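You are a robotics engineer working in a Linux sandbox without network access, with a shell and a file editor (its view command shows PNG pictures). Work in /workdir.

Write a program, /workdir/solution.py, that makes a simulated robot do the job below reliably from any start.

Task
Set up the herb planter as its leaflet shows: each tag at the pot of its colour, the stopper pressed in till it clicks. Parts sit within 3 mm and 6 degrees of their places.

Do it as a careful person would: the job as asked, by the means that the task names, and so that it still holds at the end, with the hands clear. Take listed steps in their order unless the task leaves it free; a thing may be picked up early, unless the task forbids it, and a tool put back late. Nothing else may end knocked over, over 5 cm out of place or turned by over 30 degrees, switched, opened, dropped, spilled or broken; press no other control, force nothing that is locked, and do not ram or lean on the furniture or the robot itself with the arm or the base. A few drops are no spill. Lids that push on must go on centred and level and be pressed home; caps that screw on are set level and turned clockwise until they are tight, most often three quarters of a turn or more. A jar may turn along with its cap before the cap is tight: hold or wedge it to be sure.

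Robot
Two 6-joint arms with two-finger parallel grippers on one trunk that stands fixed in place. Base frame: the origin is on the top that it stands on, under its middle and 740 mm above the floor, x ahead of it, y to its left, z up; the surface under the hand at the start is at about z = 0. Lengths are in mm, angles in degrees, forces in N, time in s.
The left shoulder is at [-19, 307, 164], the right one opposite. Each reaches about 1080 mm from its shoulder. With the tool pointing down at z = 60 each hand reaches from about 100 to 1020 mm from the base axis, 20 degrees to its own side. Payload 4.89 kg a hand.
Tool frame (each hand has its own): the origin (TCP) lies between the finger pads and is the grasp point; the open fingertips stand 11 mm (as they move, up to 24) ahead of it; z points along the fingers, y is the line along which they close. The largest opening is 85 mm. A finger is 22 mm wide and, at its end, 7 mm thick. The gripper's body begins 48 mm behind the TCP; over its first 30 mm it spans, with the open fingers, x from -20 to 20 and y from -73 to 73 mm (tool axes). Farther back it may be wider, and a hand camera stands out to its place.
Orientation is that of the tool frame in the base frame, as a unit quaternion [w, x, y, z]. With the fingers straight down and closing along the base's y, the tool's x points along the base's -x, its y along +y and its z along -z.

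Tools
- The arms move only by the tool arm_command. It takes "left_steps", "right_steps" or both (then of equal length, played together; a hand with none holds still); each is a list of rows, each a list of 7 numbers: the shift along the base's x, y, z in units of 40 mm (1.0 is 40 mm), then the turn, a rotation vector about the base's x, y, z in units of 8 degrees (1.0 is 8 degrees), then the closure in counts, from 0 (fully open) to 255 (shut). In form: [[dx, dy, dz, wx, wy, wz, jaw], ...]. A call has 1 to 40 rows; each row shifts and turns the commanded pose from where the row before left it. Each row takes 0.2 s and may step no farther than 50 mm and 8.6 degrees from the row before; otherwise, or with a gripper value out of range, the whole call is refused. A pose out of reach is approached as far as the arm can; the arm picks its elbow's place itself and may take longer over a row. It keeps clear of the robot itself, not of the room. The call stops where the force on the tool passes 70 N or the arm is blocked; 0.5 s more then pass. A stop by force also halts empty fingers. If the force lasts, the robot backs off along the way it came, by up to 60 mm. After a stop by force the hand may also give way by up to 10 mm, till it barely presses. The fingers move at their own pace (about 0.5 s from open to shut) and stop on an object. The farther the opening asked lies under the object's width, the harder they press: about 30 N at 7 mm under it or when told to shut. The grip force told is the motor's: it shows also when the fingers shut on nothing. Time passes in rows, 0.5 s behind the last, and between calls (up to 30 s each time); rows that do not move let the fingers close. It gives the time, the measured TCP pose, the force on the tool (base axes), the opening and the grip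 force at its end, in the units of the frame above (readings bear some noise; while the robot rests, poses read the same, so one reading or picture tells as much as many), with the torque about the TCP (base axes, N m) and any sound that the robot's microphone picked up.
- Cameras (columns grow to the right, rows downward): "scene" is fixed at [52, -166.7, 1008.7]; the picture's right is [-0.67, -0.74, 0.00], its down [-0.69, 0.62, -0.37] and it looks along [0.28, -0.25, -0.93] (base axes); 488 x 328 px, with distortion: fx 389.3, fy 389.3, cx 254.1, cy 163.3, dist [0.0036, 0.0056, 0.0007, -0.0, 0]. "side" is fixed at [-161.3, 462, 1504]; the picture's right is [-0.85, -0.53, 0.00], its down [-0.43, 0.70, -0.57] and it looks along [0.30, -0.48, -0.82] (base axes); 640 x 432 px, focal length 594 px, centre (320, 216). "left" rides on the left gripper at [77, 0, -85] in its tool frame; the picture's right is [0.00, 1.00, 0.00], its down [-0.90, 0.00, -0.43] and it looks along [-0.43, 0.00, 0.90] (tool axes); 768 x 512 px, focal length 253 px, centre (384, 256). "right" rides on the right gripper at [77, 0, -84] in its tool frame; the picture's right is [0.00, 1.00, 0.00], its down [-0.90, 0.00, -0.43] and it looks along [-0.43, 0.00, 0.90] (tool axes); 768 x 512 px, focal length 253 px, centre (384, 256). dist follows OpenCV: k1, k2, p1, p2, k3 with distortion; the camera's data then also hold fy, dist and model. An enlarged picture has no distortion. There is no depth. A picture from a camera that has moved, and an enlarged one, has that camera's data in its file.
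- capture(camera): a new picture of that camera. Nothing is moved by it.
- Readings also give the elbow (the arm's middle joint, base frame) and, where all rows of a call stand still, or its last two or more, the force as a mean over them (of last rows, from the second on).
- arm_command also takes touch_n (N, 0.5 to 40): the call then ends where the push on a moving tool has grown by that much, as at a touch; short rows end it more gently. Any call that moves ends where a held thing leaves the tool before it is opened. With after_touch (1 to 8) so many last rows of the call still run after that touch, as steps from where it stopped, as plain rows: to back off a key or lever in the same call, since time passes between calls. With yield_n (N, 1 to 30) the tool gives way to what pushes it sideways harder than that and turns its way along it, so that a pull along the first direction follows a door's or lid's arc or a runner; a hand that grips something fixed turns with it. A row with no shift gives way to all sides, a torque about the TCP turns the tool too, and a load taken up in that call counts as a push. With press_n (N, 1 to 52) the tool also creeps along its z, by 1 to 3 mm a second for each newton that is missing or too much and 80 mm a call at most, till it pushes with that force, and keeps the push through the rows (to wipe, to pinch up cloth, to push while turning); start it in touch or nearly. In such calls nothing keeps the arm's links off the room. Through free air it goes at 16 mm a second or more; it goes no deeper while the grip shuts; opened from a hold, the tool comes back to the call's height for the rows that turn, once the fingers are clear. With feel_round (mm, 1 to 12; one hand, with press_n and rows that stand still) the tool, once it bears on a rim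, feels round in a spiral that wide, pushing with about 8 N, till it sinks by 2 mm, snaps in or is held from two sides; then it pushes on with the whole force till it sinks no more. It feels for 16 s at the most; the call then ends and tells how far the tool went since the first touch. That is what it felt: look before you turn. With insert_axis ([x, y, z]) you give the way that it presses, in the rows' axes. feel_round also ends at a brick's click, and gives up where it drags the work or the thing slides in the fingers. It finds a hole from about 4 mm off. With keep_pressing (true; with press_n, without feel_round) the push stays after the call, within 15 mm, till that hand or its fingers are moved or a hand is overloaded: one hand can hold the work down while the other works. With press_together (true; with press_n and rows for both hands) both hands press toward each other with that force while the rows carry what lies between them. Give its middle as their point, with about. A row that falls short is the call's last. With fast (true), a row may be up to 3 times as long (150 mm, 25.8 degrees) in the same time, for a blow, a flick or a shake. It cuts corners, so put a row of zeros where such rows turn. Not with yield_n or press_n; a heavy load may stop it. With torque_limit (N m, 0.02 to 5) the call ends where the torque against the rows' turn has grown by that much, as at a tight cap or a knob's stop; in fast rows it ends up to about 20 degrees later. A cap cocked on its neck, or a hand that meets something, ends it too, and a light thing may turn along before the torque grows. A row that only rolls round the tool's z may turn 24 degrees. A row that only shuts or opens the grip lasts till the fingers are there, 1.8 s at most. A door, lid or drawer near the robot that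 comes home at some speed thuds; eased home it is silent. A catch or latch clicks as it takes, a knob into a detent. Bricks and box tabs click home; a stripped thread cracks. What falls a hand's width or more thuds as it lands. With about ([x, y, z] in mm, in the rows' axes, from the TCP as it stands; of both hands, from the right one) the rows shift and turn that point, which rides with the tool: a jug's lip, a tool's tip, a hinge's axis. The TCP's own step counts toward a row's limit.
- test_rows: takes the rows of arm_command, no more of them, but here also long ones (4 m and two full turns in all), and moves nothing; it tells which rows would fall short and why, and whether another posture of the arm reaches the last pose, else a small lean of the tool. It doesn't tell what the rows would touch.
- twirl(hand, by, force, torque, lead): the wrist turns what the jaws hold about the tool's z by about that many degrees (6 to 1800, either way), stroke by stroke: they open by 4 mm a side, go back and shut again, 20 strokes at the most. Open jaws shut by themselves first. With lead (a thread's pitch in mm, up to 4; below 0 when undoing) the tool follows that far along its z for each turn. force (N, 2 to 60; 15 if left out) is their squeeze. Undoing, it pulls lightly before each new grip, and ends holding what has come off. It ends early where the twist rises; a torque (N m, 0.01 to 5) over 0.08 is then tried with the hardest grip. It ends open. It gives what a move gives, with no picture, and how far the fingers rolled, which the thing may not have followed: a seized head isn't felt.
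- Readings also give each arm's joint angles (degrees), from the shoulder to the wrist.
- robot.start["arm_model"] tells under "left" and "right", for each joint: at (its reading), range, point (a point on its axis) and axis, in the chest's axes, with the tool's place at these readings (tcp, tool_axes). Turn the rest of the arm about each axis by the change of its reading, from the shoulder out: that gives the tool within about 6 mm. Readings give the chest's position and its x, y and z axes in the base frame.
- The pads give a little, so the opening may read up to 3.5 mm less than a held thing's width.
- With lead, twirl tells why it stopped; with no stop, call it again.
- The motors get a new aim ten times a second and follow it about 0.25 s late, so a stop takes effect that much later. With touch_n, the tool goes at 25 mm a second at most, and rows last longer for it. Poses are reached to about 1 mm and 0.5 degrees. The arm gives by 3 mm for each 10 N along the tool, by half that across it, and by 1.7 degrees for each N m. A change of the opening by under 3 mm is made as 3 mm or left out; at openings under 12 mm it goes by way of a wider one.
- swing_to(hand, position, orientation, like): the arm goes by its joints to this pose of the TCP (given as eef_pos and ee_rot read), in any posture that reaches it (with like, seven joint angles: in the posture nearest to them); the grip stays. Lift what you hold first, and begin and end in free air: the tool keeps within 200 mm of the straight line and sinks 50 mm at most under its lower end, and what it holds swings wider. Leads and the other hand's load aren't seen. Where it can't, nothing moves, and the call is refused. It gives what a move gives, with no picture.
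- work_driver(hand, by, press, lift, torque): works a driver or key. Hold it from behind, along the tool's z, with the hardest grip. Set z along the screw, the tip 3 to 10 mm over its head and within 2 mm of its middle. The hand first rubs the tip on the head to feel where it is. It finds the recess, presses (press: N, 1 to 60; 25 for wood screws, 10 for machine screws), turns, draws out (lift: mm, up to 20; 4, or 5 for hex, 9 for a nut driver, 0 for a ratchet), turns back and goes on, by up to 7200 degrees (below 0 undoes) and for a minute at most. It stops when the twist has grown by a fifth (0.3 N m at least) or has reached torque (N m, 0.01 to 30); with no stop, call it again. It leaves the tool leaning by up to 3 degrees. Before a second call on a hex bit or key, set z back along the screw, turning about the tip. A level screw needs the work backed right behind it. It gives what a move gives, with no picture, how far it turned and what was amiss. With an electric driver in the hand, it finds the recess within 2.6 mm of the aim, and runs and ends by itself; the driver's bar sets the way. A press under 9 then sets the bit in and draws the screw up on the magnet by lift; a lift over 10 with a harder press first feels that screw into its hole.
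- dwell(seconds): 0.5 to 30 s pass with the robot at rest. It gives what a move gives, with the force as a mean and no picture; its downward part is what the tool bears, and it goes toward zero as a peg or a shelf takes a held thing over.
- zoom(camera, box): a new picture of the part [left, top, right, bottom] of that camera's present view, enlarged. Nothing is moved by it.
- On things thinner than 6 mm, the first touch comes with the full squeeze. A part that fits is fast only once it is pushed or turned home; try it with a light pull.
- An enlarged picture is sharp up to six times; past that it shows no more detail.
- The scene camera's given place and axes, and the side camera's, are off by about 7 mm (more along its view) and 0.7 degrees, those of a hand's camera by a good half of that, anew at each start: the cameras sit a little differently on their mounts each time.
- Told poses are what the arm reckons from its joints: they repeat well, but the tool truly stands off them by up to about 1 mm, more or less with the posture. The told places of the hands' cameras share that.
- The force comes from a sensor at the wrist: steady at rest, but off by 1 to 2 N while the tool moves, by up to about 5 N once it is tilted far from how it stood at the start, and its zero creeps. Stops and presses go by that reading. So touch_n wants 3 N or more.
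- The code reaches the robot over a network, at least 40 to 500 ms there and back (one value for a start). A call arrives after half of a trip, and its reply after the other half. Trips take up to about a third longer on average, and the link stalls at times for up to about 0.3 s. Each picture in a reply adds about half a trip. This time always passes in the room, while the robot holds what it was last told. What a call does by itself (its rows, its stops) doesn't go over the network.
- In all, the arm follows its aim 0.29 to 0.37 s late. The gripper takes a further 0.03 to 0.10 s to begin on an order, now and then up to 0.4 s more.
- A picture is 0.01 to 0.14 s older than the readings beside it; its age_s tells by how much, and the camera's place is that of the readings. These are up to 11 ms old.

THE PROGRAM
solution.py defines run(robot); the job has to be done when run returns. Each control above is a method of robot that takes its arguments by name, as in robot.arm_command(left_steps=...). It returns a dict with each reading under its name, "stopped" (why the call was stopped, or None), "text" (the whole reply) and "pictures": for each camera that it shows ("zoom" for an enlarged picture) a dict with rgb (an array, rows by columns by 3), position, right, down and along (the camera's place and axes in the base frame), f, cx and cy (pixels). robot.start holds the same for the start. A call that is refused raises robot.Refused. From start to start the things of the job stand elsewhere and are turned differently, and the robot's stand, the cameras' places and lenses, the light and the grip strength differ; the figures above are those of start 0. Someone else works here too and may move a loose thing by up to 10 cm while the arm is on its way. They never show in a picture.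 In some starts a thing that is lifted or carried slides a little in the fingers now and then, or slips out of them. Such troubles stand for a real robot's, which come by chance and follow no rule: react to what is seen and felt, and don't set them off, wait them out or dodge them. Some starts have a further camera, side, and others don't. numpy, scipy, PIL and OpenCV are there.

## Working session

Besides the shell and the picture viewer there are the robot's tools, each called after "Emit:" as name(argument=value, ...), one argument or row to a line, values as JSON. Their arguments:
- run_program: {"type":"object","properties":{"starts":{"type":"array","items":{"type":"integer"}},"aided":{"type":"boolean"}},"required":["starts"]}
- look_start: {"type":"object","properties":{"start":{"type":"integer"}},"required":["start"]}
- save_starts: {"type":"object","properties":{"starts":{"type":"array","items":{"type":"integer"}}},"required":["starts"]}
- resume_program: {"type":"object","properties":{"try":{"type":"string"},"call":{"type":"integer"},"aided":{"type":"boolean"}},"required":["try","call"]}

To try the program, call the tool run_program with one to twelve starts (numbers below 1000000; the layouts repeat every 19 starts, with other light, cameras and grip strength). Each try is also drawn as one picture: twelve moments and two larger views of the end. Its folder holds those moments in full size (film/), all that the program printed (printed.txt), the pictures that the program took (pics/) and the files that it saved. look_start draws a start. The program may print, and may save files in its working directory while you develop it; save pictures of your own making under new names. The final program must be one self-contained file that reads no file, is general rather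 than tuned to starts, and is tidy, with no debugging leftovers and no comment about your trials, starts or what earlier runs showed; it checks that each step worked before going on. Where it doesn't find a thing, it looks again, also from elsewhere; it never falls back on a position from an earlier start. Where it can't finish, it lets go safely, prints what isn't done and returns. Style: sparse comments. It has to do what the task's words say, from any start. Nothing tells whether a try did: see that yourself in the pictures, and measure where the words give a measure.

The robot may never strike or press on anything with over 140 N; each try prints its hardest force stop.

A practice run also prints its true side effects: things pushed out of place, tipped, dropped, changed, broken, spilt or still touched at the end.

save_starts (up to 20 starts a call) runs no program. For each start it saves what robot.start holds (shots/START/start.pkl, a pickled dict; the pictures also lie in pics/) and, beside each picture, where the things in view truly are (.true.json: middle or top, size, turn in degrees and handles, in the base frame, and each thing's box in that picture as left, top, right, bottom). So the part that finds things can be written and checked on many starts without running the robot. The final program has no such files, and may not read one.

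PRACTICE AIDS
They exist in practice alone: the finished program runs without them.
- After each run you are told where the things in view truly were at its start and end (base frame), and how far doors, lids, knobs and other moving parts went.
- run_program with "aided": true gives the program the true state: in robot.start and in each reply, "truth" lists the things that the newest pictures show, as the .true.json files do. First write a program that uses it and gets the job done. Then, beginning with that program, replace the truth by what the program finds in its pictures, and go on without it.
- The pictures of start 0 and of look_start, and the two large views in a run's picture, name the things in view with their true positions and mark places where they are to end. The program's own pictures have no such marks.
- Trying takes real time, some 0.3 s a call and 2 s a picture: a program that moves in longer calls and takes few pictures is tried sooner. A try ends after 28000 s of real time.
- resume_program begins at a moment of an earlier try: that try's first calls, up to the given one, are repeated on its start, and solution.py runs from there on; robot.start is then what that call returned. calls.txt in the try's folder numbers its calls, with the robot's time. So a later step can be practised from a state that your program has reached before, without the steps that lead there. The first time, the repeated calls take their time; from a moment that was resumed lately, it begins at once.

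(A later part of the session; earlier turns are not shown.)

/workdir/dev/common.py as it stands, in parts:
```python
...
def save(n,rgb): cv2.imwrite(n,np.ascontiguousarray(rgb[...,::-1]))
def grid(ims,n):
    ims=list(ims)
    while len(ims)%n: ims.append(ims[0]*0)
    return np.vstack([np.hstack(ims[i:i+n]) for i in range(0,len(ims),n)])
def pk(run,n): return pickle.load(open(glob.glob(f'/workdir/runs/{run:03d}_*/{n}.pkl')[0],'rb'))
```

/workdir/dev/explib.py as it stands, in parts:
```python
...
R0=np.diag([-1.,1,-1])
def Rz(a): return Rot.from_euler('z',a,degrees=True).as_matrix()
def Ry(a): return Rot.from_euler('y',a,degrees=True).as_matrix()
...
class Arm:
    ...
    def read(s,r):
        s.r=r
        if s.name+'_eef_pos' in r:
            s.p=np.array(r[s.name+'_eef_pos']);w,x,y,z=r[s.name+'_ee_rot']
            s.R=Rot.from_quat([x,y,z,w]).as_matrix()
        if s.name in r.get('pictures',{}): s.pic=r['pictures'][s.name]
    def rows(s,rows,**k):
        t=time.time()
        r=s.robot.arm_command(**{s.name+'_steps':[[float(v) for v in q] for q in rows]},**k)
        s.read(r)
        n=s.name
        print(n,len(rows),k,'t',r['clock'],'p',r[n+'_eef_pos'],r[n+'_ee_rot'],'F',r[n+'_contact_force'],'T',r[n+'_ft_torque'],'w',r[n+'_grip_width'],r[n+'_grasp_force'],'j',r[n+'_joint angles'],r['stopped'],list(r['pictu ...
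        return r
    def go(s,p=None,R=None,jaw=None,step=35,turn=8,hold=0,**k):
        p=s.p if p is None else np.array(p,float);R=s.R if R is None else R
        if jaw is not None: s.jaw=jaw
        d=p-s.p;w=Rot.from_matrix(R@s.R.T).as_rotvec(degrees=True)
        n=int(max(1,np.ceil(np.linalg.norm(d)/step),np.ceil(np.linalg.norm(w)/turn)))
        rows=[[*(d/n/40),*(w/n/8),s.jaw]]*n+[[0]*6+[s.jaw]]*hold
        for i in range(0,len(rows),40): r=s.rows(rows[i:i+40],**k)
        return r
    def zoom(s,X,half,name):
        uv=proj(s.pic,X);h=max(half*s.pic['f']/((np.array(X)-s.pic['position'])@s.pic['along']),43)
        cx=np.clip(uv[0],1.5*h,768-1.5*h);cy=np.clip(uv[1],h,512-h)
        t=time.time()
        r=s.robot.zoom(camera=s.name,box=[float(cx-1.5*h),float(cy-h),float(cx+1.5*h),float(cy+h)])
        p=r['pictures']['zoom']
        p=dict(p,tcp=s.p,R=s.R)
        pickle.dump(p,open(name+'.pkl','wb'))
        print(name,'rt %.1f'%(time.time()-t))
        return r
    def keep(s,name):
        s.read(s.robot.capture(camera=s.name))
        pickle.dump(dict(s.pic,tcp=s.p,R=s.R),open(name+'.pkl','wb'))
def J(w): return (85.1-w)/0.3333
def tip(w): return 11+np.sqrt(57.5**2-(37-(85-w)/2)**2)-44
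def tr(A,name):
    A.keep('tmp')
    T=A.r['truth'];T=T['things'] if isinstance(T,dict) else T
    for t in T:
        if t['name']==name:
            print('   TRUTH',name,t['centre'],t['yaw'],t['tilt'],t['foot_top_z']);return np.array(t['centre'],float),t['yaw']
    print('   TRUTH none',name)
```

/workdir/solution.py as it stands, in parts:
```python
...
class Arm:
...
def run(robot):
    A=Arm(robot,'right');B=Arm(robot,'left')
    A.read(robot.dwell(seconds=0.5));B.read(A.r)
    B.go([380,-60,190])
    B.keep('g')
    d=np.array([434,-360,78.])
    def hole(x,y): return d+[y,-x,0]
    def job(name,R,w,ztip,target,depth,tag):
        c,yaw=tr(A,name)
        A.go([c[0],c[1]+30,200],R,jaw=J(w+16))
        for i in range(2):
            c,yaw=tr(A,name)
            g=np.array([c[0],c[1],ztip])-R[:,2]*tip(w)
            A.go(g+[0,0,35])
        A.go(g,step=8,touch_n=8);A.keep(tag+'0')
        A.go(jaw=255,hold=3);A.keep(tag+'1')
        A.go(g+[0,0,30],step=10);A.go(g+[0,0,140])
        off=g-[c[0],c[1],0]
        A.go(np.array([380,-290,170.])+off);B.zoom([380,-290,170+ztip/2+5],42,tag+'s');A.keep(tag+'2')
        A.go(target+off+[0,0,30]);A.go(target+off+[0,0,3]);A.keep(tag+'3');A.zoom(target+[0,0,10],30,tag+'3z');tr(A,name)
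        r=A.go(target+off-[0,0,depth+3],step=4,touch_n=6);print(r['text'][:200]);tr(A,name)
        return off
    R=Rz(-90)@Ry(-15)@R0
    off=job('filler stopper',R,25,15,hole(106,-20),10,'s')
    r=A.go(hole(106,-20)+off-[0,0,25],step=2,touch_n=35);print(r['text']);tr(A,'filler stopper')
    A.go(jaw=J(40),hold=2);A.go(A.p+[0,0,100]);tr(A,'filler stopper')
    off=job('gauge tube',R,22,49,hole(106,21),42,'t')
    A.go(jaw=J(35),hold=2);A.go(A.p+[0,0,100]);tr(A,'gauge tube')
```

Emit:
resume_program(
  try="007_start0",
  call=31,
  aided=true,
)

```text
start 0: the program ran to its end; ended at 108 s after 55 calls; force stops 0; side effects: none; picture: runs/008_start0/film.png
truly, at the start (base frame, mm): planter deck middle [302.0, -355.0, 9.0], turned -90.0 degrees; orange basil pot middle [309.0, -116.0, 46.0], turned -33.0 degrees; orange basil tag middle [238.0, -611.0, 27.0], turned -89.0 degrees; blue chive pot middle [426.0, -145.0, 57.0], turned -35.0 degrees; blue chive tag middle [239.0, -666.0, 27.0], turned -89.0 degrees; yellow thyme pot middle [162.0, -204.0, 44.0], turned -142.0 degrees; yellow thyme tag middle [237.0, -556.0, 27.0], turned -89.0 degrees; gauge tube middle [374.0, -727.0, 31.0], turned 70.0 degrees; gauge float middle [300.0, -609.0, 41.0], turned -89.0 degrees; filler stopper middle [417.0, -746.0, 12.0], turned 95.0 degrees; return spring middle [428.0, 103.0, 40.0], turned -90.0 degrees; return spring middle [428.0, 157.0, 40.0], turned -90.0 degrees; planter tank middle [433.0, -360.0, 34.0], turned -90.0 degrees; spring holder middle [428.0, 130.0, 16.0], turned -90.0 degrees; planter parts holder middle [270.0, -610.0, 12.0], turned -89.0 degrees; post cap middle [333.0, 125.0, 10.0], turned -90.0 degrees
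truly, at the end (base frame, mm): planter deck middle [433.0, -360.0, 70.0], turned -90.0 degrees; orange basil pot middle [309.0, -116.0, 46.0], turned -33.0 degrees; orange basil tag middle [238.0, -611.0, 27.0], turned -89.0 degrees; blue chive pot middle [426.0, -145.0, 57.0], turned -35.0 degrees; blue chive tag middle [239.0, -666.0, 27.0], turned -89.0 degrees; yellow thyme pot middle [162.0, -204.0, 44.0], turned -142.0 degrees; yellow thyme tag middle [237.0, -556.0, 27.0], turned -89.0 degrees; gauge tube middle [394.0, -723.0, 10.0], turned 105.0 degrees; gauge float middle [300.0, -609.0, 41.0], turned -89.0 degrees; filler stopper middle [417.0, -746.0, 12.0], turned 95.0 degrees; planter tank middle [433.0, -360.0, 34.0], turned -90.0 degrees; herb planter leaflet middle [632.0, -394.0, 133.0], turned -93.0 degrees; return spring middle [428.0, 103.0, 40.0], turned -90.0 degrees; post cap middle [333.0, 125.0, 10.0], turned -90.0 degrees; return spring middle [428.0, 157.0, 40.0], turned -90.0 degrees; spring holder middle [428.0, 130.0, 16.0], turned -90.0 degrees
0]
right 1 {} t 82.8 p [394.1, -716.3, 106.8] [0.094, 0.701, 0.701, -0.092] F [0.3, -0.1, 0.1] T [0.01, 0.03, 0.01] w 36.7 0.0 j [-54.1, 0.4, 0.0, 133.1, 145.8, 98.7, 34.9] None [] rt 0.8
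right 5 {'touch_n': 8} t 85.2 p [394.2, -716.8, 72.2] [0.092, 0.701, 0.701, -0.092] F [0.5, -1.0, 0.4] T [0.14, 0.06, -0.01] w 36.7 0.1 j [-54.2, 5.2, 0.0, 135.4, 152.8, 98.7, 34.9] None [] rt 1.5
right 4 {} t 87.5 p [394.2, -716.8, 72.3] [0.093, 0.701, 0.701, -0.093] F [0.5, -1.2, 0.3] T [0.17, 0.07, 0.0] w 0.0 23.4 j [-54.2, 5.2, 0.0, 135.4, 152.9, 98.7, 34.9] None [] rt 0.9
right 4 {} t 89.7 p [394.0, -716.9, 102.8] [0.094, 0.701, 0.701, -0.092] F [-0.4, 0.2, 0.1] T [-0.03, -0.06, 0.0] w 0.0 24.2 j [-54.2, 0.9, 0.0, 133.4, 146.7, 98.7, 34.9] None [] rt 0.9
right 4 {} t 91.5 p [393.8, -716.9, 212.1] [0.093, 0.701, 0.701, -0.092] F [0.4, 0.5, -0.4] T [-0.08, 0.04, -0.03] w 0.0 24.4 j [-54.2, -9.6, 0.0, 123.5, 126.2, 98.7, 34.8] None [] rt 0.9
right 13 {} t 95.0 p [379.2, -284.2, 241.8] [0.095, 0.701, 0.701, -0.094] F [0.3, -0.8, 0.1] T [0.12, 0.03, -0.01] w 0.0 24.2 j [11.2, -17.8, 0.0, 120.8, 100.0, 105.0, 101.6] None [] rt 1.7
ts rt 1.1
right 6 {} t 97.9 p [454.7, -460.4, 180.5] [0.091, 0.701, 0.701, -0.092] F [0.2, 0.4, 0.9] T [-0.02, 0.03, 0.0] w 0.0 24.3 j [-16.6, -10.6, 0.0, 127.1, 120.8, 104.3, 72.9] None [] rt 1.3
right 1 {} t 99.0 p [455.0, -459.2, 153.7] [0.093, 0.701, 0.701, -0.093] F [0.4, -0.6, 0.1] T [0.07, 0.06, 0.0] w 0.0 24.0 j [-16.3, -8.3, 0.0, 129.8, 125.8, 104.5, 73.1] None [] rt 0.5
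t3z rt 0.7
   TRUTH gauge tube [394.0, -723.0, 10.0] 105.0 86 [-7.0, 26.0]
right 13 {'touch_n': 6} t 103.7 p [455.5, -459.5, 105.3] [0.093, 0.701, 0.701, -0.093] F [-0.1, -0.8, 0.4] T [0.12, -0.02, 0.03] w 0.0 24.6 j [-16.4, -3.1, 0.0, 134.1, 135.3, 104.4, 73.1] None [] rt 2.0
clock: 103.7
left_eef_pos: [380.1, -59.4, 189.9]
left_ee_rot: [0.377, 0.597, 0.6, -0.376]
left_contact_force: [1.5, 0.7, 0.9]
left_ft_torque: [0.24, -0.05, -0.22]
left_grip_width: 85.1
left_grasp_forc
   TRUTH gauge tube [394.0, -723.0, 10.0] 105.0 86 [-7.0, 26.0]
right 3 {} t 105.8 p [455.5, -459.5, 105.2] [0.093, 0.701, 0.701, -0.093] F [0.0, -0.8, 0.3] T [0.11, 0.01, 0.03] w 34.8 0.0 j [-16.4, -3.1, 0.0, 134.1, 135.4, 104.4, 73.1] None [] rt 0.8
right 3 {} t 107.4 p [455.9, -459.3, 205.5] [0.094, 0.701, 0.701, -0.092] F [0.0, -0.3, 0.2] T [0.03, 0.01, -0.01] w 34.8 0.0 j [-16.4, -12.2, 0.0, 124.4, 116.6, 104.4, 73.1] None [] rt 0.8
   TRUTH gauge tube [394.0, -723.0, 10.0] 105.0 86 [-7.0, 26.0]
```

```bash
cd /workdir; cut -c1-230 runs/008_start0/printed.txt | head -24; cd dev; python3 -c "
from common import *
save('/tmp/a.png',grid([pk(8,n)['rgb'] for n in ['s0','s1']],2))
"
```

```text
left 2 {} t 41.5 p [380.1, -59.4, 189.9] [0.377, 0.597, 0.6, -0.376] F [1.2, 0.5, 1.4] T [0.32, -0.08, -0.19] w 85.1 0.1 j [20.3, 15.2, 0.0, 134.4, 185.7, 32.4, -49.1] None [] rt 0.7
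   TRUTH filler stopper [417.0, -746.0, 12.0] 95.0 0 [0.0, 24.0]
right 12 {} t 45.6 p [417.1, -716.9, 199.8] [0.092, 0.7, 0.703, -0.089] F [-0.2, 0.3, -0.2] T [-0.06, -0.01, 0.01] w 41.1 0.1 j [-51.8, -6.0, 0.0, 122.3, 128.1, 98.8, 37.0] None [] rt 1.9
   TRUTH filler stopper [417.0, -746.0, 12.0] 95.0 0 [0.0, 24.0]
right 4 {} t 47.8 p [416.8, -739.9, 73.2] [0.092, 0.699, 0.703, -0.09] F [0.6, -0.4, 0.0] T [0.04, 0.06, 0.0] w 41.1 0.1 j [-53.7, 8.9, 0.0, 130.6, 151.6, 98.4, 35.1] None [] rt 0.9
   TRUTH filler stopper [417.0, -746.0, 12.0] 95.0 0 [0.0, 24.0]
right 1 {} t 49.4 p [417.1, -740.0, 73.5] [0.093, 0.699, 0.703, -0.089] F [0.5, -0.5, 0.1] T [0.06, 0.05, -0.01] w 41.1 0.2 j [-53.7, 8.9, 0.0, 130.6, 151.7, 98.4, 35.1] None [] rt 0.7
right 5 {'touch_n': 8} t 51.8 p [417.4, -740.2, 48.3] [0.092, 0.699, 0.703, -0.09] F [0.5, 0.1, 1.6] T [-0.01, 0.07, 0.01] w 41.1 0.1 j [-53.6, 12.5, 0.0, 131.6, 156.1, 98.6, 35.1] stopped in row 5 (right hand): the force on the t
right 4 {} t 54.3 p [417.0, -739.4, 49.2] [0.092, 0.699, 0.703, -0.09] F [0.3, 0.4, 2.3] T [0.12, 0.05, -0.01] w 0.0 19.6 j [-53.7, 12.3, 0.0, 131.8, 156.2, 98.4, 35.1] None [] rt 2.1
right 2 {} t 55.9 p [417.4, -739.9, 66.9] [0.092, 0.699, 0.703, -0.09] F [0.2, -0.5, 0.1] T [0.06, 0.02, -0.01] w 0.0 17.0 j [-53.7, 9.8, 0.0, 130.8, 152.9, 98.5, 35.1] stopped in row 2 (right hand): the held thing left the tool; 
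right 4 {} t 57.6 p [417.4, -739.8, 178.4] [0.094, 0.699, 0.703, -0.09] F [0.3, -0.3, -0.5] T [0.02, 0.02, -0.01] w 0.0 16.0 j [-53.7, -2.4, 0.0, 122.7, 132.6, 98.5, 35.1] None [] rt 1.0
right 14 {} t 61.4 p [378.8, -283.2, 206.9] [0.094, 0.699, 0.703, -0.091] F [0.3, -0.4, -0.1] T [0.03, 0.03, -0.01] w 0.0 16.9 j [11.2, -16.5, 0.0, 125.3, 106.0, 104.8, 101.3] None [] rt 2.6
ss rt 0.9
right 6 {} t 64.3 p [414.1, -459.7, 147.3] [0.091, 0.699, 0.703, -0.09] F [0.1, 0.1, -0.2] T [-0.03, 0.01, 0.02] w 0.0 16.5 j [-18.8, -14.7, 0.0, 135.8, 126.2, 103.8, 70.3] None [] rt 1.2
right 1 {} t 65.4 p [414.6, -459.8, 119.2] [0.092, 0.699, 0.703, -0.09] F [0.2, 0.5, 0.1] T [-0.07, 0.03, 0.0] w 0.0 17.2 j [-18.6, -11.5, 0.0, 138.5, 132.2, 104.0, 70.4] None [] rt 1.1
s3z rt 0.9
   TRUTH filler stopper [417.0, -746.0, 12.0] 95.0 0 [0.0, 24.0]
right 4 {'touch_n': 6} t 68.5 p [414.1, -459.7, 103.7] [0.092, 0.699, 0.703, -0.09] F [0.3, 1.0, 3.6] T [0.0, 0.07, -0.02] w 0.0 20.3 j [-18.7, -9.6, 0.0, 140.1, 135.6, 103.9, 70.3] None [] rt 1.6
clock: 68.5
left_eef_pos: [380.1, -59.4, 190.0]
left_ee_rot: [0.377, 0.597, 0.6, -0.376]
left_contact_force: [1.6, 0.9, 1.1]
left_ft_torque: [0.25, -0.06, -0.23]
left_grip_width: 85.1
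```

View /tmp/a.png

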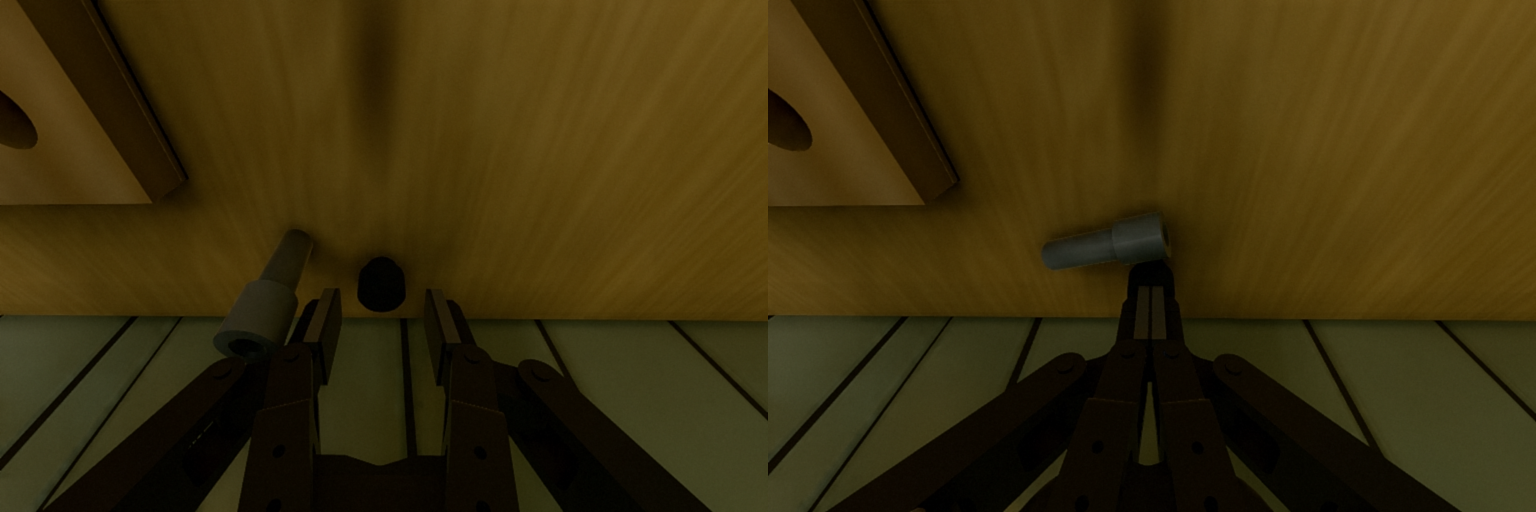

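```bash
cd /workdir; python3 - <<'EOF'
s=open('solution.py').read()
s=s.replace("""    R=Rz(-90)@Ry(-15)@R0
    off=job('filler stopper',R,25,15,""","""    R=Rz(-130)@Ry(-30)@R0
    off=job('filler stopper',R,25,17,""").replace("    off=job('gauge tube'","    R=Rz(-120)@Ry(-10)@R0\n    off=job('gauge tube'").replace("J(w+16)","J(w+11)").replace("A.go(g+[0,0,35])","A.go(g-R[:,2]*35)").replace("A.go([c[0],c[1]+30,200],R","A.go([c[0]+30,c[1]+50,200],R")
open('solution.py','w').write(s)
s=open('dev/explib.py').read()
old=s[s.index("        print(n,len(rows)"):s.index("        return r\n    def go")]
new="""        print(n[0],len(rows),k,r[n+'_eef_pos'],'F',r[n+'_contact_force'],'w',r[n+'_grip_width'],r[n+'_grasp_force'],(r['stopped'] or '')[:50],r.get('sound',''))
"""
for f in ('dev/explib.py','solution.py'):
    s=open(f).read().replace(old,new).replace("        print(name,'rt %.1f'%(time.time()-t))\n","").replace(";print(r['text'][:200])","");open(f,'w').write(s)
EOF
```

```text
(no output)
```

Emit:
resume_program(
  try="007_start0",
  call=31,
  aided=true,
)

```text
start 0: the program ran to its end; ended at 108 s after 55 calls; force stops 0; side effects: none; picture: runs/009_start0/film.png
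truly, at the start (base frame, mm): planter deck middle [302.0, -355.0, 9.0], turned -90.0 degrees; orange basil pot middle [309.0, -116.0, 46.0], turned -33.0 degrees; orange basil tag middle [238.0, -611.0, 27.0], turned -89.0 degrees; blue chive pot middle [426.0, -145.0, 57.0], turned -35.0 degrees; blue chive tag middle [239.0, -666.0, 27.0], turned -89.0 degrees; yellow thyme pot middle [162.0, -204.0, 44.0], turned -142.0 degrees; yellow thyme tag middle [237.0, -556.0, 27.0], turned -89.0 degrees; gauge tube middle [374.0, -727.0, 31.0], turned 70.0 degrees; gauge float middle [300.0, -609.0, 41.0], turned -89.0 degrees; filler stopper middle [417.0, -746.0, 12.0], turned 95.0 degrees; return spring middle [428.0, 103.0, 40.0], turned -90.0 degrees; return spring middle [428.0, 157.0, 40.0], turned -90.0 degrees; planter tank middle [433.0, -360.0, 34.0], turned -90.0 degrees; spring holder middle [428.0, 130.0, 16.0], turned -90.0 degrees; planter parts holder middle [270.0, -610.0, 12.0], turned -89.0 degrees; post cap middle [333.0, 125.0, 10.0], turned -90.0 degrees
truly, at the end (base frame, mm): planter deck middle [434.0, -360.0, 70.0], turned -90.0 degrees; orange basil pot middle [309.0, -116.0, 46.0], turned -33.0 degrees; orange basil tag middle [238.0, -611.0, 27.0], turned -89.0 degrees; blue chive pot middle [426.0, -145.0, 57.0], turned -35.0 degrees; blue chive tag middle [239.0, -666.0, 27.0], turned -89.0 degrees; yellow thyme pot middle [162.0, -204.0, 44.0], turned -142.0 degrees; yellow thyme tag middle [237.0, -556.0, 27.0], turned -89.0 degrees; gauge tube middle [456.0, -466.0, 69.0], turned 70.0 degrees; gauge float middle [300.0, -609.0, 41.0], turned -89.0 degrees; filler stopper middle [414.0, -466.0, 81.0], turned 95.0 degrees;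 planter tank middle [433.0, -360.0, 34.0], turned -90.0 degrees; herb planter leaflet middle [632.0, -394.0, 133.0], turned -93.0 degrees; post cap middle [333.0, 125.0, 10.0], turned -90.0 degrees; return spring middle [428.0, 157.0, 40.0], turned -90.0 degrees; spring holder middle [428.0, 130.0, 16.0], turned -90.0 degrees; palm grip middle [263.0, 140.0, 17.0], turned -90.0 degrees
w 9 (right hand): the force on the to 
clock: 72.6
left_eef_pos: [379.5, -60.3, 189.7]
left_ee_rot: [0.377, 0.597, 0.6, -0.376]
left_contact_force: [1.6, 0.9, 1.3]
left_ft_torque: [0.28, -0.06, -0.24]
left_grip_width: 85.1
left_grasp_force: 0.0
left_joint angles: [20.5, 15.3, 0.0, 134.4, 186.1, 32.5, -48.9]
left_elbow: [162.9, 373.9, 574.0]
right_eef_pos: [421.5, -456.5, 106.8]
right_ee_rot: [0.112, 0.874, 0.409, -0.238]
right_contact_force: [1.9, -0.4, -1.0]
right_ft_torque: [0.0, 0.22, -0.1]
right_grip_width: 24.0
right_grasp_force: 29.8
right_joint angles: [-10.0, 2.9, 0.0, 125.8, 112.4, 116.1, 123.6]
right_elbow: [82.0, -417.1, 588.9]
right joints allow a turn about the tool's z of: [50.0, -290.0]
chest position: [-0.1, -0.0, 164.2]
chest axes: [[1.0, 0.0, 0.0], [0.0, 1.0, 0.0], [0.0, 0.0, 1.0]]
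heard: snap
stopped in row 9 (right hand): the force on the tool changed by as much as was asked; the commanded pose now lies on the row's line, as far along as the tool got
   TRUTH filler stopper [414.0, -465.0, 81.0] 95.0 0 [69.0, 93.0]
r 3 {} [421.9, -456.7, 107.7] F [1.8, -0.5, 0.6] w 40.0 0.1  
r 3 {} [421.5, -456.3, 207.3] F [2.0, -0.1, 0.4] w 40.0 0.1  
   TRUTH filler stopper [414.0, -466.0, 81.0] 95.0 0 [69.0, 93.0]
   TRUTH gauge tube [374.0, -727.0, 31.0] 70.0 0 [0.0, 62.0]
r 7 {} [404.3, -677.2, 200.6] F [0.0, 0.2, 0.3] w 33.2 0.1  
   TRUTH gauge tube [374.0, -727.0, 31.0] 70.0 0 [0.0, 62.0]
r 3 {} [379.0, -717.5, 107.9] F [0.4, -0.1, -0.5] w 33.2 0.1  
   TRUTH gauge tube [374.0, -727.0, 31.0] 70.0 0 [0.0, 62.0]
r 1 {} [379.7, -717.9, 106.8] F [-0.4, -0.2, -0.1] w 33.2 0.1  
r 5 {'touch_n': 8} [375.9, -724.0, 72.2] F [0.8, 0.4, -0.1] w 33.2 0.0  
r 4 {} [375.9, -723.9, 72.4] F [0.9, 0.2, 0.4] w 21.6 30.3  
r 4 {} [376.0, -723.3, 102.8] F [0.5, 0.7, 0.1] w 21.6 29.8  
r 4 {} [376.1, -723.3, 212.9] F [0.6, 0.0, -0.6] w 21.6 30.0  
r 13 {} [382.4, -286.6, 242.8] F [0.3, 0.2, 0.0] w 21.6 29.8  
r 6 {} [457.6, -463.3, 181.5] F [0.5, -0.3, 0.5] w 21.6 29.9  
r 1 {} [456.5, -461.3, 153.1] F [0.1, 0.0, 0.0] w 21.6 29.3  
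   TRUTH gauge tube [455.0, -465.0, 112.0] 70.0 0 [81.0, 143.0]
r 12 {'touch_n': 6} [458.0, -462.9, 110.3] F [-0.5, -0.5, 1.2] w 21.6 30.2 stopped in row 12 (right hand): the force on the t 
   TRUTH gauge tube [456.0, -466.0, 69.0] 70.0 0 [38.0, 100.0]
r 3 {} [458.0, -462.9, 110.3] F [0.1, -0.6, 0.1] w 34.3 0.0  
r 3 {} [457.9, -462.7, 210.2] F [0.8, -0.1, 0.0] w 34.3 0.0  
   TRUTH gauge tube [456.0, -466.0, 69.0] 70.0 0 [38.0, 100.0]
```

```bash
cd /workdir; cut -c1-200 runs/009_start0/printed.txt | head -22; cd dev; python3 -c "
from common import *
ims=[]
for n in ['ss','ts']:
    p=pk(9,n);p['rgb']=(255*(p['rgb']/255.)**0.6).astype(np.uint8);ims.append(p['rgb'][::-1,::-1])
save('/tmp/a.png',grid(ims+[pk(9,n)['rgb'] for n in ['s3z','t3z']],2))
"
```

```text
l 2 {} [379.4, -60.3, 189.8] F [1.2, 0.6, 1.4] w 85.1 0.1  
   TRUTH filler stopper [417.0, -746.0, 12.0] 95.0 0 [0.0, 24.0]
r 17 {} [446.9, -696.4, 199.7] F [2.2, -0.6, 0.7] w 36.1 0.1  
   TRUTH filler stopper [417.0, -746.0, 12.0] 95.0 0 [0.0, 24.0]
r 4 {} [436.0, -724.0, 68.6] F [1.9, 0.1, 0.0] w 36.1 0.1  
   TRUTH filler stopper [417.0, -746.0, 12.0] 95.0 0 [0.0, 24.0]
r 1 {} [436.9, -723.0, 67.5] F [2.5, 0.0, 0.2] w 36.1 0.0  
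r 5 {'touch_n': 8} [424.5, -736.9, 39.0] F [1.6, -0.4, 0.7] w 36.1 0.1  
r 4 {} [424.5, -736.9, 39.3] F [1.4, 0.8, 3.4] w 22.4 30.1  
r 3 {} [424.4, -736.8, 67.0] F [0.8, 0.3, 0.3] w 22.4 29.7  
r 4 {} [424.8, -737.1, 178.1] F [1.8, -0.2, 0.3] w 22.4 30.1  
r 14 {} [388.3, -280.4, 207.4] F [2.2, -1.1, 0.2] w 22.4 29.6  
r 6 {} [422.1, -457.4, 145.8] F [1.5, -0.3, 1.6] w 22.4 30.0  
r 1 {} [421.8, -456.6, 118.3] F [2.3, 0.2, 0.8] w 23.5 29.5  
   TRUTH filler stopper [415.0, -466.0, 91.0] 95.0 1 [79.0, 103.0]
r 4 {'touch_n': 6} [421.6, -456.5, 109.7] F [0.2, -0.6, 2.0] w 24.0 29.7 stopped in row 4 (right hand): the force on the to 
   TRUTH filler stopper [414.0, -465.0, 82.0] 95.0 1 [70.0, 95.0]
r 10 {'touch_n': 35} [421.5, -456.5, 106.8] F [1.9, -0.4, -1.0] w 24.0 29.8 stopped in row 9 (right hand): the force on the to 
clock: 72.6
left_eef_pos: [379.5, -60.3, 189.7]
left_ee_rot: [0.377, 0.597, 0.6, -0.376]
left_contact_force: [1.6, 0.9, 1.3]
```

View /tmp/a.png

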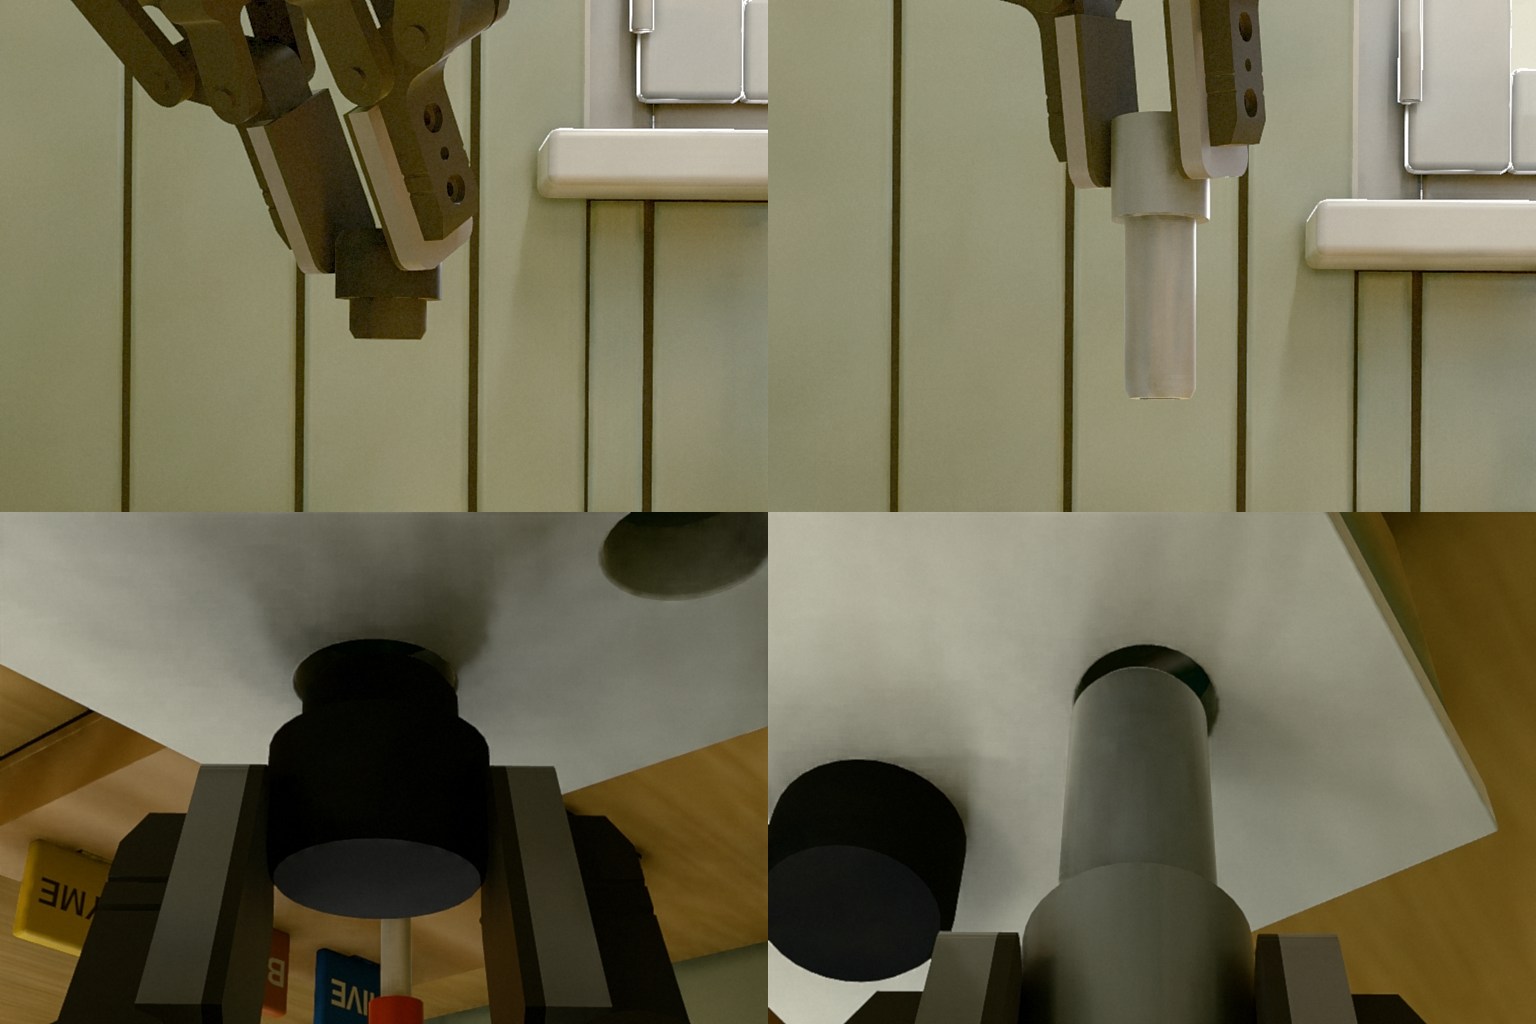

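```bash
cd /workdir; tail -2 runs/009_start0/calls.txt; cat dev/explib.py > solution.py; cat >> solution.py <<'EOF'
def run(robot):
    A=Arm(robot,'right');B=Arm(robot,'left')
    A.read(robot.dwell(seconds=0.5));B.read(A.r)
    B.keep('g')
    d=np.array([434,-360,78.])
    def hole(x,y): return d+[y,-x,0]
    def job(name,R,w,ztip,z0,target,depth,tag,R2=None,gap=11,err=(0,0,0),look=True):
        c,yaw=tr(A,name)
        A.go([c[0],c[1],220],R,jaw=J(w+gap))
        for i in range(2):
            c,yaw=tr(A,name)
            g=np.array([c[0],c[1],ztip])-R[:,2]*tip(w)
            A.go(g+[0,0,50])
        A.go(g,step=8,touch_n=8);A.keep(tag+'0');tr(A,name)
        A.go(jaw=255,hold=3);A.keep(tag+'1')
        A.go(g+[0,0,30],step=10);A.go(g+[0,0,170])
        off=g-[c[0],c[1],z0]
        if R2 is not None: off=R2@R.T@off;R=R2
        if look:
            A.go(np.array([380,-290,190.])+off,R);B.zoom([380,-290,190+ztip/2+10],55,tag+'s');A.keep(tag+'2')
        target=target+err
        A.go(target+off+[0,0,110],R);A.go(target+off+[0,0,4]);A.keep(tag+'3');A.zoom(target+[0,0,15],40,tag+'3z');tr(A,name)
        r=A.go(target+off-[0,0,depth+3],step=4,touch_n=6);tr(A,name)
        A.go(jaw=J(w+8),hold=2);A.go(A.p+[0,0,110]);tr(A,name)
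        return off
    job('gauge float',Rz(-90)@R0,14,63,5,hole(106,21)+[0,0,22],54,'f')
    job('yellow thyme tag',Rz(1)@R0,40,40.5,5,hole(40,-33),20,'y',R2=R0,gap=5)
    job('blue chive tag',Rz(1)@R0,40,40.5,5,hole(-30,-33),20,'b',R2=R0,gap=5,err=(1.2,0,0))
    job('orange basil tag',Rz(1)@R0,40,35,5,hole(-100,-33),20,'o',R2=R0,gap=5,err=(0,1.2,0),look=False)
    B.go([380,100,250])
    job('blue chive pot',Rz(-90)@R0,56,45,0,hole(-30,9),40,'bp',look=False)
EOF
```

```text
85 108.0 s arm_command
86 108.3 s capture
```

Emit:
resume_program(
  try="009_start0",
  call=86,
  aided=true,
)

```text
start 0: the program ran to its end; ended at 268 s after 127 calls; force stops 0; side effects: none; picture: runs/010_start0/film.png
truly, at the start (base frame, mm): planter deck middle [302.0, -355.0, 9.0], turned -90.0 degrees; orange basil pot middle [309.0, -116.0, 46.0], turned -33.0 degrees; orange basil tag middle [238.0, -611.0, 27.0], turned -89.0 degrees; blue chive pot middle [426.0, -145.0, 57.0], turned -35.0 degrees; blue chive tag middle [239.0, -666.0, 27.0], turned -89.0 degrees; yellow thyme pot middle [162.0, -204.0, 44.0], turned -142.0 degrees; yellow thyme tag middle [237.0, -556.0, 27.0], turned -89.0 degrees; gauge tube middle [374.0, -727.0, 31.0], turned 70.0 degrees; gauge float middle [300.0, -609.0, 41.0], turned -89.0 degrees; filler stopper middle [417.0, -746.0, 12.0], turned 95.0 degrees; return spring middle [428.0, 103.0, 40.0], turned -90.0 degrees; return spring middle [428.0, 157.0, 40.0], turned -90.0 degrees; planter tank middle [433.0, -360.0, 34.0], turned -90.0 degrees; spring holder middle [428.0, 130.0, 16.0], turned -90.0 degrees; planter parts holder middle [270.0, -610.0, 12.0], turned -89.0 degrees; post cap middle [333.0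, 125.0, 10.0], turned -90.0 degrees
truly, at the end (base frame, mm): planter deck middle [434.0, -360.0, 70.0], turned -90.0 degrees; orange basil pot middle [309.0, -116.0, 46.0], turned -33.0 degrees; orange basil tag middle [401.0, -260.0, 82.0], turned -90.0 degrees; blue chive pot middle [443.0, -330.0, 91.0], turned -35.0 degrees; blue chive tag middle [317.0, -335.0, 3.0], turned -91.0 degrees; yellow thyme pot middle [162.0, -204.0, 44.0], turned -142.0 degrees; yellow thyme tag middle [401.0, -400.0, 82.0], turned -90.0 degrees; gauge tube middle [455.0, -466.0, 69.0], turned 70.0 degrees; gauge float middle [455.0, -467.0, 80.0], turned -88.0 degrees; filler stopper middle [414.0, -466.0, 81.0], turned 95.0 degrees; planter tank middle [433.0, -360.0, 34.0], turned -90.0 degrees; return spring middle [428.0, 103.0, 40.0], turned -90.0 degrees; return spring middle [428.0, 157.0, 40.0], turned -90.0 degrees; herb planter leaflet middle [632.0, -394.0, 133.0], turned -93.0 degrees; post cap middle [333.0, 125.0, 10.0], turned -90.0 degrees; spring holder middle [428.0, 130.0, 16.0], turned -90.0 degrees
  TRUTH orange basil tag [238.0, -611.0, 27.0] -89.0 0 [5.0, 49.0]
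r 4 {} [238.4, -610.2, 107.9] F [0.4, -0.4, -0.2] w 44.9 0.1  
   TRUTH orange basil tag [238.0, -611.0, 27.0] -89.0 0 [5.0, 49.0]
r 1 {} [238.5, -611.5, 107.2] F [0.2, -0.2, -0.1] w 44.9 0.0  
r 7 {'touch_n': 8} [237.0, -610.6, 57.6] F [-0.6, -0.1, -0.4] w 44.9 0.0  
   TRUTH orange basil tag [238.0, -611.0, 27.0] -89.0 0 [5.0, 49.0]
r 4 {} [237.0, -610.6, 57.8] F [-0.4, -0.1, -0.3] w 40.0 29.8  
r 3 {} [238.3, -610.6, 87.2] F [-0.1, 0.1, 0.3] w 40.0 29.8  
r 5 {} [238.2, -611.2, 227.9] F [0.1, -0.6, -0.3] w 40.0 29.5  
r 12 {} [401.0, -258.7, 240.8] F [-0.8, -0.9, 0.1] w 40.0 30.1  
r 4 {} [400.8, -258.4, 134.8] F [-1.0, -0.6, 0.0] w 40.0 29.7  
   TRUTH orange basil tag [402.0, -258.0, 104.0] -90.0 0 [82.0, 126.0]
r 7 {'touch_n': 6} [400.9, -258.3, 130.5] F [-0.1, -0.3, 1.4] w 40.0 30.0 stopped in row 4 (right hand): the force on the to 
   TRUTH orange basil tag [402.0, -258.0, 100.0] -90.0 0 [78.0, 122.0]
r 3 {} [400.8, -258.3, 130.4] F [-0.5, -0.5, 0.4] w 48.0 0.1  
r 4 {} [401.0, -258.8, 240.1] F [0.3, -0.2, -0.2] w 48.0 0.0  
   TRUTH orange basil tag [401.0, -260.0, 82.0] -90.0 0 [60.0, 104.0]
l 5 {} [379.8, 99.8, 250.3] F [0.9, 0.5, 1.0] w 85.1 0.0  
   TRUTH blue chive pot [426.0, -145.0, 57.0] -35.0 0 [0.0, 114.0]
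r 12 {} [426.3, -144.6, 220.3] F [-0.1, 0.2, 0.1] w 66.9 0.1  
   TRUTH blue chive pot [426.0, -145.0, 57.0] -35.0 0 [0.0, 114.0]
r 4 {} [426.2, -145.2, 114.8] F [-0.4, -0.4, -1.1] w 66.9 0.0  
   TRUTH blue chive pot [426.0, -145.0, 57.0] -35.0 0 [0.0, 114.0]
r 1 {} [426.2, -145.2, 114.8] F [-0.3, -0.5, -0.9] w 66.9 0.0  
r 7 {'touch_n': 8} [425.5, -145.3, 65.7] F [0.2, 0.3, 0.3] w 66.9 0.0  
   TRUTH blue chive pot [426.0, -145.0, 57.0] -35.0 0 [0.0, 114.0]
r 4 {} [425.3, -145.3, 66.0] F [-0.8, 0.0, 2.4] w 55.2 29.4  
r 3 {} [425.9, -144.5, 94.2] F [-0.6, -0.3, -1.2] w 55.2 29.6  
r 5 {} [426.0, -145.1, 234.4] F [0.3, 0.2, -1.4] w 55.2 29.9  
r 6 {} [442.9, -330.3, 253.5] F [0.1, 0.5, -1.0] w 55.2 29.4  
r 4 {} [443.0, -329.7, 146.7] F [0.0, 0.0, -1.1] w 55.2 30.4  
   TRUTH blue chive pot [443.0, -330.0, 138.0] -36.0 0 [81.0, 195.0]
r 12 {'touch_n': 6} [442.9, -329.9, 100.2] F [0.1, -0.1, -0.6] w 55.2 30.2  
   TRUTH blue chive pot [443.0, -330.0, 91.0] -36.0 0 [34.0, 148.0]
r 3 {} [442.8, -329.9, 100.2] F [0.2, 0.0, -0.1] w 64.0 0.0  
r 4 {} [442.7, -329.9, 209.8] F [-0.6, -0.1, -0.9] w 64.0 0.0  
   TRUTH blue chive pot [443.0, -330.0, 91.0] -35.0 0 [34.0, 148.0]
```

```bash
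cd /workdir; cut -c1-130 runs/010_start0/printed.txt | head -64 | grep -v '^r [0-9]* {} .*w 44.9' | tail -52; cd dev; python3 -c "
from common import *
ims=[]
for n in ['fs','ys']:
    p=pk(10,n);p['rgb']=(255*(p['rgb']/255.)**0.6).astype(np.uint8);ims.append(p['rgb'][::-1,::-1])
save('/tmp/a.png',grid(ims+[pk(10,n)['rgb'] for n in ['f3z','y3z','b3z','bp3']],2))
"
```

```text
r 1 {} [299.9, -608.7, 137.1] F [0.3, -0.4, 0.2] w 24.4 0.0  
r 7 {'touch_n': 8} [300.2, -609.0, 87.5] F [-0.2, -0.6, -0.4] w 24.4 0.2  
   TRUTH gauge float [300.0, -609.0, 41.0] -89.0 0 [5.0, 77.0]
r 4 {} [300.1, -608.9, 87.5] F [0.1, -0.6, 0.0] w 14.1 30.3  
r 3 {} [300.1, -608.6, 117.8] F [-0.4, 0.0, -0.8] w 14.1 30.1  
r 4 {} [300.0, -608.9, 257.6] F [0.2, 0.5, -0.3] w 14.1 29.7  
r 10 {} [380.2, -289.9, 272.1] F [0.8, -0.1, -0.6] w 14.1 29.5  
r 6 {} [455.0, -466.5, 292.2] F [-0.4, 0.0, -0.4] w 14.1 29.7  
r 4 {} [455.1, -466.5, 187.2] F [0.2, -0.6, 0.0] w 14.1 30.0  
   TRUTH gauge float [455.0, -467.0, 141.0] -88.0 0 [105.0, 177.0]
r 16 {'touch_n': 6} [455.1, -466.3, 126.7] F [0.1, 0.0, 1.4] w 14.1 29.7 stopped in row 16 (right hand): the force on the t 
   TRUTH gauge float [455.0, -467.0, 80.0] -88.0 0 [44.0, 116.0]
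r 3 {} [455.1, -466.3, 126.7] F [0.0, 0.3, 0.4] w 22.4 0.1  
r 4 {} [454.8, -466.1, 236.4] F [0.1, -0.4, 0.7] w 22.9 0.0  
   TRUTH gauge float [455.0, -467.0, 80.0] -88.0 0 [44.0, 116.0]
   TRUTH yellow thyme tag [237.0, -556.0, 27.0] -89.0 0 [5.0, 49.0]
   TRUTH yellow thyme tag [237.0, -556.0, 27.0] -89.0 0 [5.0, 49.0]
r 4 {} [236.0, -556.0, 113.7] F [-0.1, 0.4, 0.1] w 44.4 0.0  
   TRUTH yellow thyme tag [237.0, -556.0, 27.0] -89.0 0 [5.0, 49.0]
r 7 {'touch_n': 8} [236.8, -556.7, 63.2] F [0.4, -0.3, 0.0] w 44.4 0.1  
   TRUTH yellow thyme tag [237.0, -556.0, 27.0] -89.0 0 [5.0, 49.0]
r 4 {} [236.8, -556.8, 63.4] F [0.5, 0.0, 0.2] w 40.0 29.9  
r 3 {} [237.4, -555.2, 92.3] F [-0.1, -0.1, -0.5] w 40.0 29.5  
r 5 {} [236.6, -555.6, 233.6] F [-0.1, -0.3, 0.0] w 40.0 30.1  
r 9 {} [379.2, -290.0, 247.7] F [0.4, 0.0, -0.2] w 40.0 29.5  
r 4 {} [401.4, -401.0, 246.6] F [-0.2, 0.0, -1.0] w 40.0 29.8  
r 4 {} [401.0, -400.1, 139.9] F [0.3, -0.4, -1.0] w 40.0 29.1  
   TRUTH yellow thyme tag [401.0, -400.0, 104.0] -90.0 0 [82.0, 126.0]
r 7 {'touch_n': 6} [401.2, -400.3, 118.6] F [-0.5, -1.0, 0.1] w 40.0 30.2 stopped in row 7 (right hand): the force on the to 
   TRUTH yellow thyme tag [401.0, -400.0, 82.0] -90.0 0 [60.0, 104.0]
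r 3 {} [401.1, -400.2, 118.6] F [-0.8, -0.9, -0.5] w 48.0 0.0  
r 4 {} [400.9, -400.2, 228.1] F [-0.5, 0.0, -0.6] w 48.0 0.0  
   TRUTH yellow thyme tag [401.0, -400.0, 82.0] -90.0 0 [60.0, 104.0]
   TRUTH blue chive tag [239.0, -666.0, 27.0] -89.0 0 [5.0, 49.0]
   TRUTH blue chive tag [239.0, -666.0, 27.0] -89.0 0 [5.0, 49.0]
   TRUTH blue chive tag [239.0, -666.0, 27.0] -89.0 0 [5.0, 49.0]
r 7 {'touch_n': 8} [238.5, -665.7, 62.8] F [0.5, -0.5, 0.4] w 44.9 0.0  
   TRUTH blue chive tag [239.0, -666.0, 27.0] -89.0 0 [5.0, 49.0]
r 4 {} [238.5, -665.8, 62.9] F [0.4, -0.4, 0.6] w 40.0 30.0  
r 4 {} [239.2, -666.4, 93.3] F [0.5, -0.1, -0.4] w 40.0 30.6  
r 4 {} [239.1, -666.1, 233.5] F [-0.8, -0.1, -0.4] w 40.0 29.4  
r 12 {} [379.2, -289.7, 247.5] F [0.2, -0.6, -0.5] w 40.0 30.0  
r 2 {} [402.3, -330.8, 245.5] F [-0.1, 0.3, -0.6] w 40.0 29.7  
r 4 {} [402.6, -330.2, 141.0] F [-0.3, -0.3, -0.4] w 40.0 29.4  
   TRUTH blue chive tag [403.0, -330.0, 105.0] -90.0 0 [83.0, 127.0]
r 7 {'touch_n': 6} [403.1, -330.3, 135.7] F [0.2, -0.3, 1.7] w 40.0 30.1 stopped in row 4 (right hand): the force on the to 
   TRUTH blue chive tag [404.0, -330.0, 100.0] -90.0 0 [78.0, 122.0]
r 3 {} [403.0, -330.3, 135.7] F [-0.2, -0.2, 0.6] w 48.0 0.2  
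r 4 {} [402.4, -330.1, 245.7] F [-0.8, -0.3, -1.3] w 48.0 0.1  
   TRUTH blue chive tag [317.0, -335.0, 3.0] -91.0 90 [0.0, 5.0]
   TRUTH orange basil tag [238.0, -611.0, 27.0] -89.0 0 [5.0, 49.0]
   TRUTH orange basil tag [238.0, -611.0, 27.0] -89.0 0 [5.0, 49.0]
```

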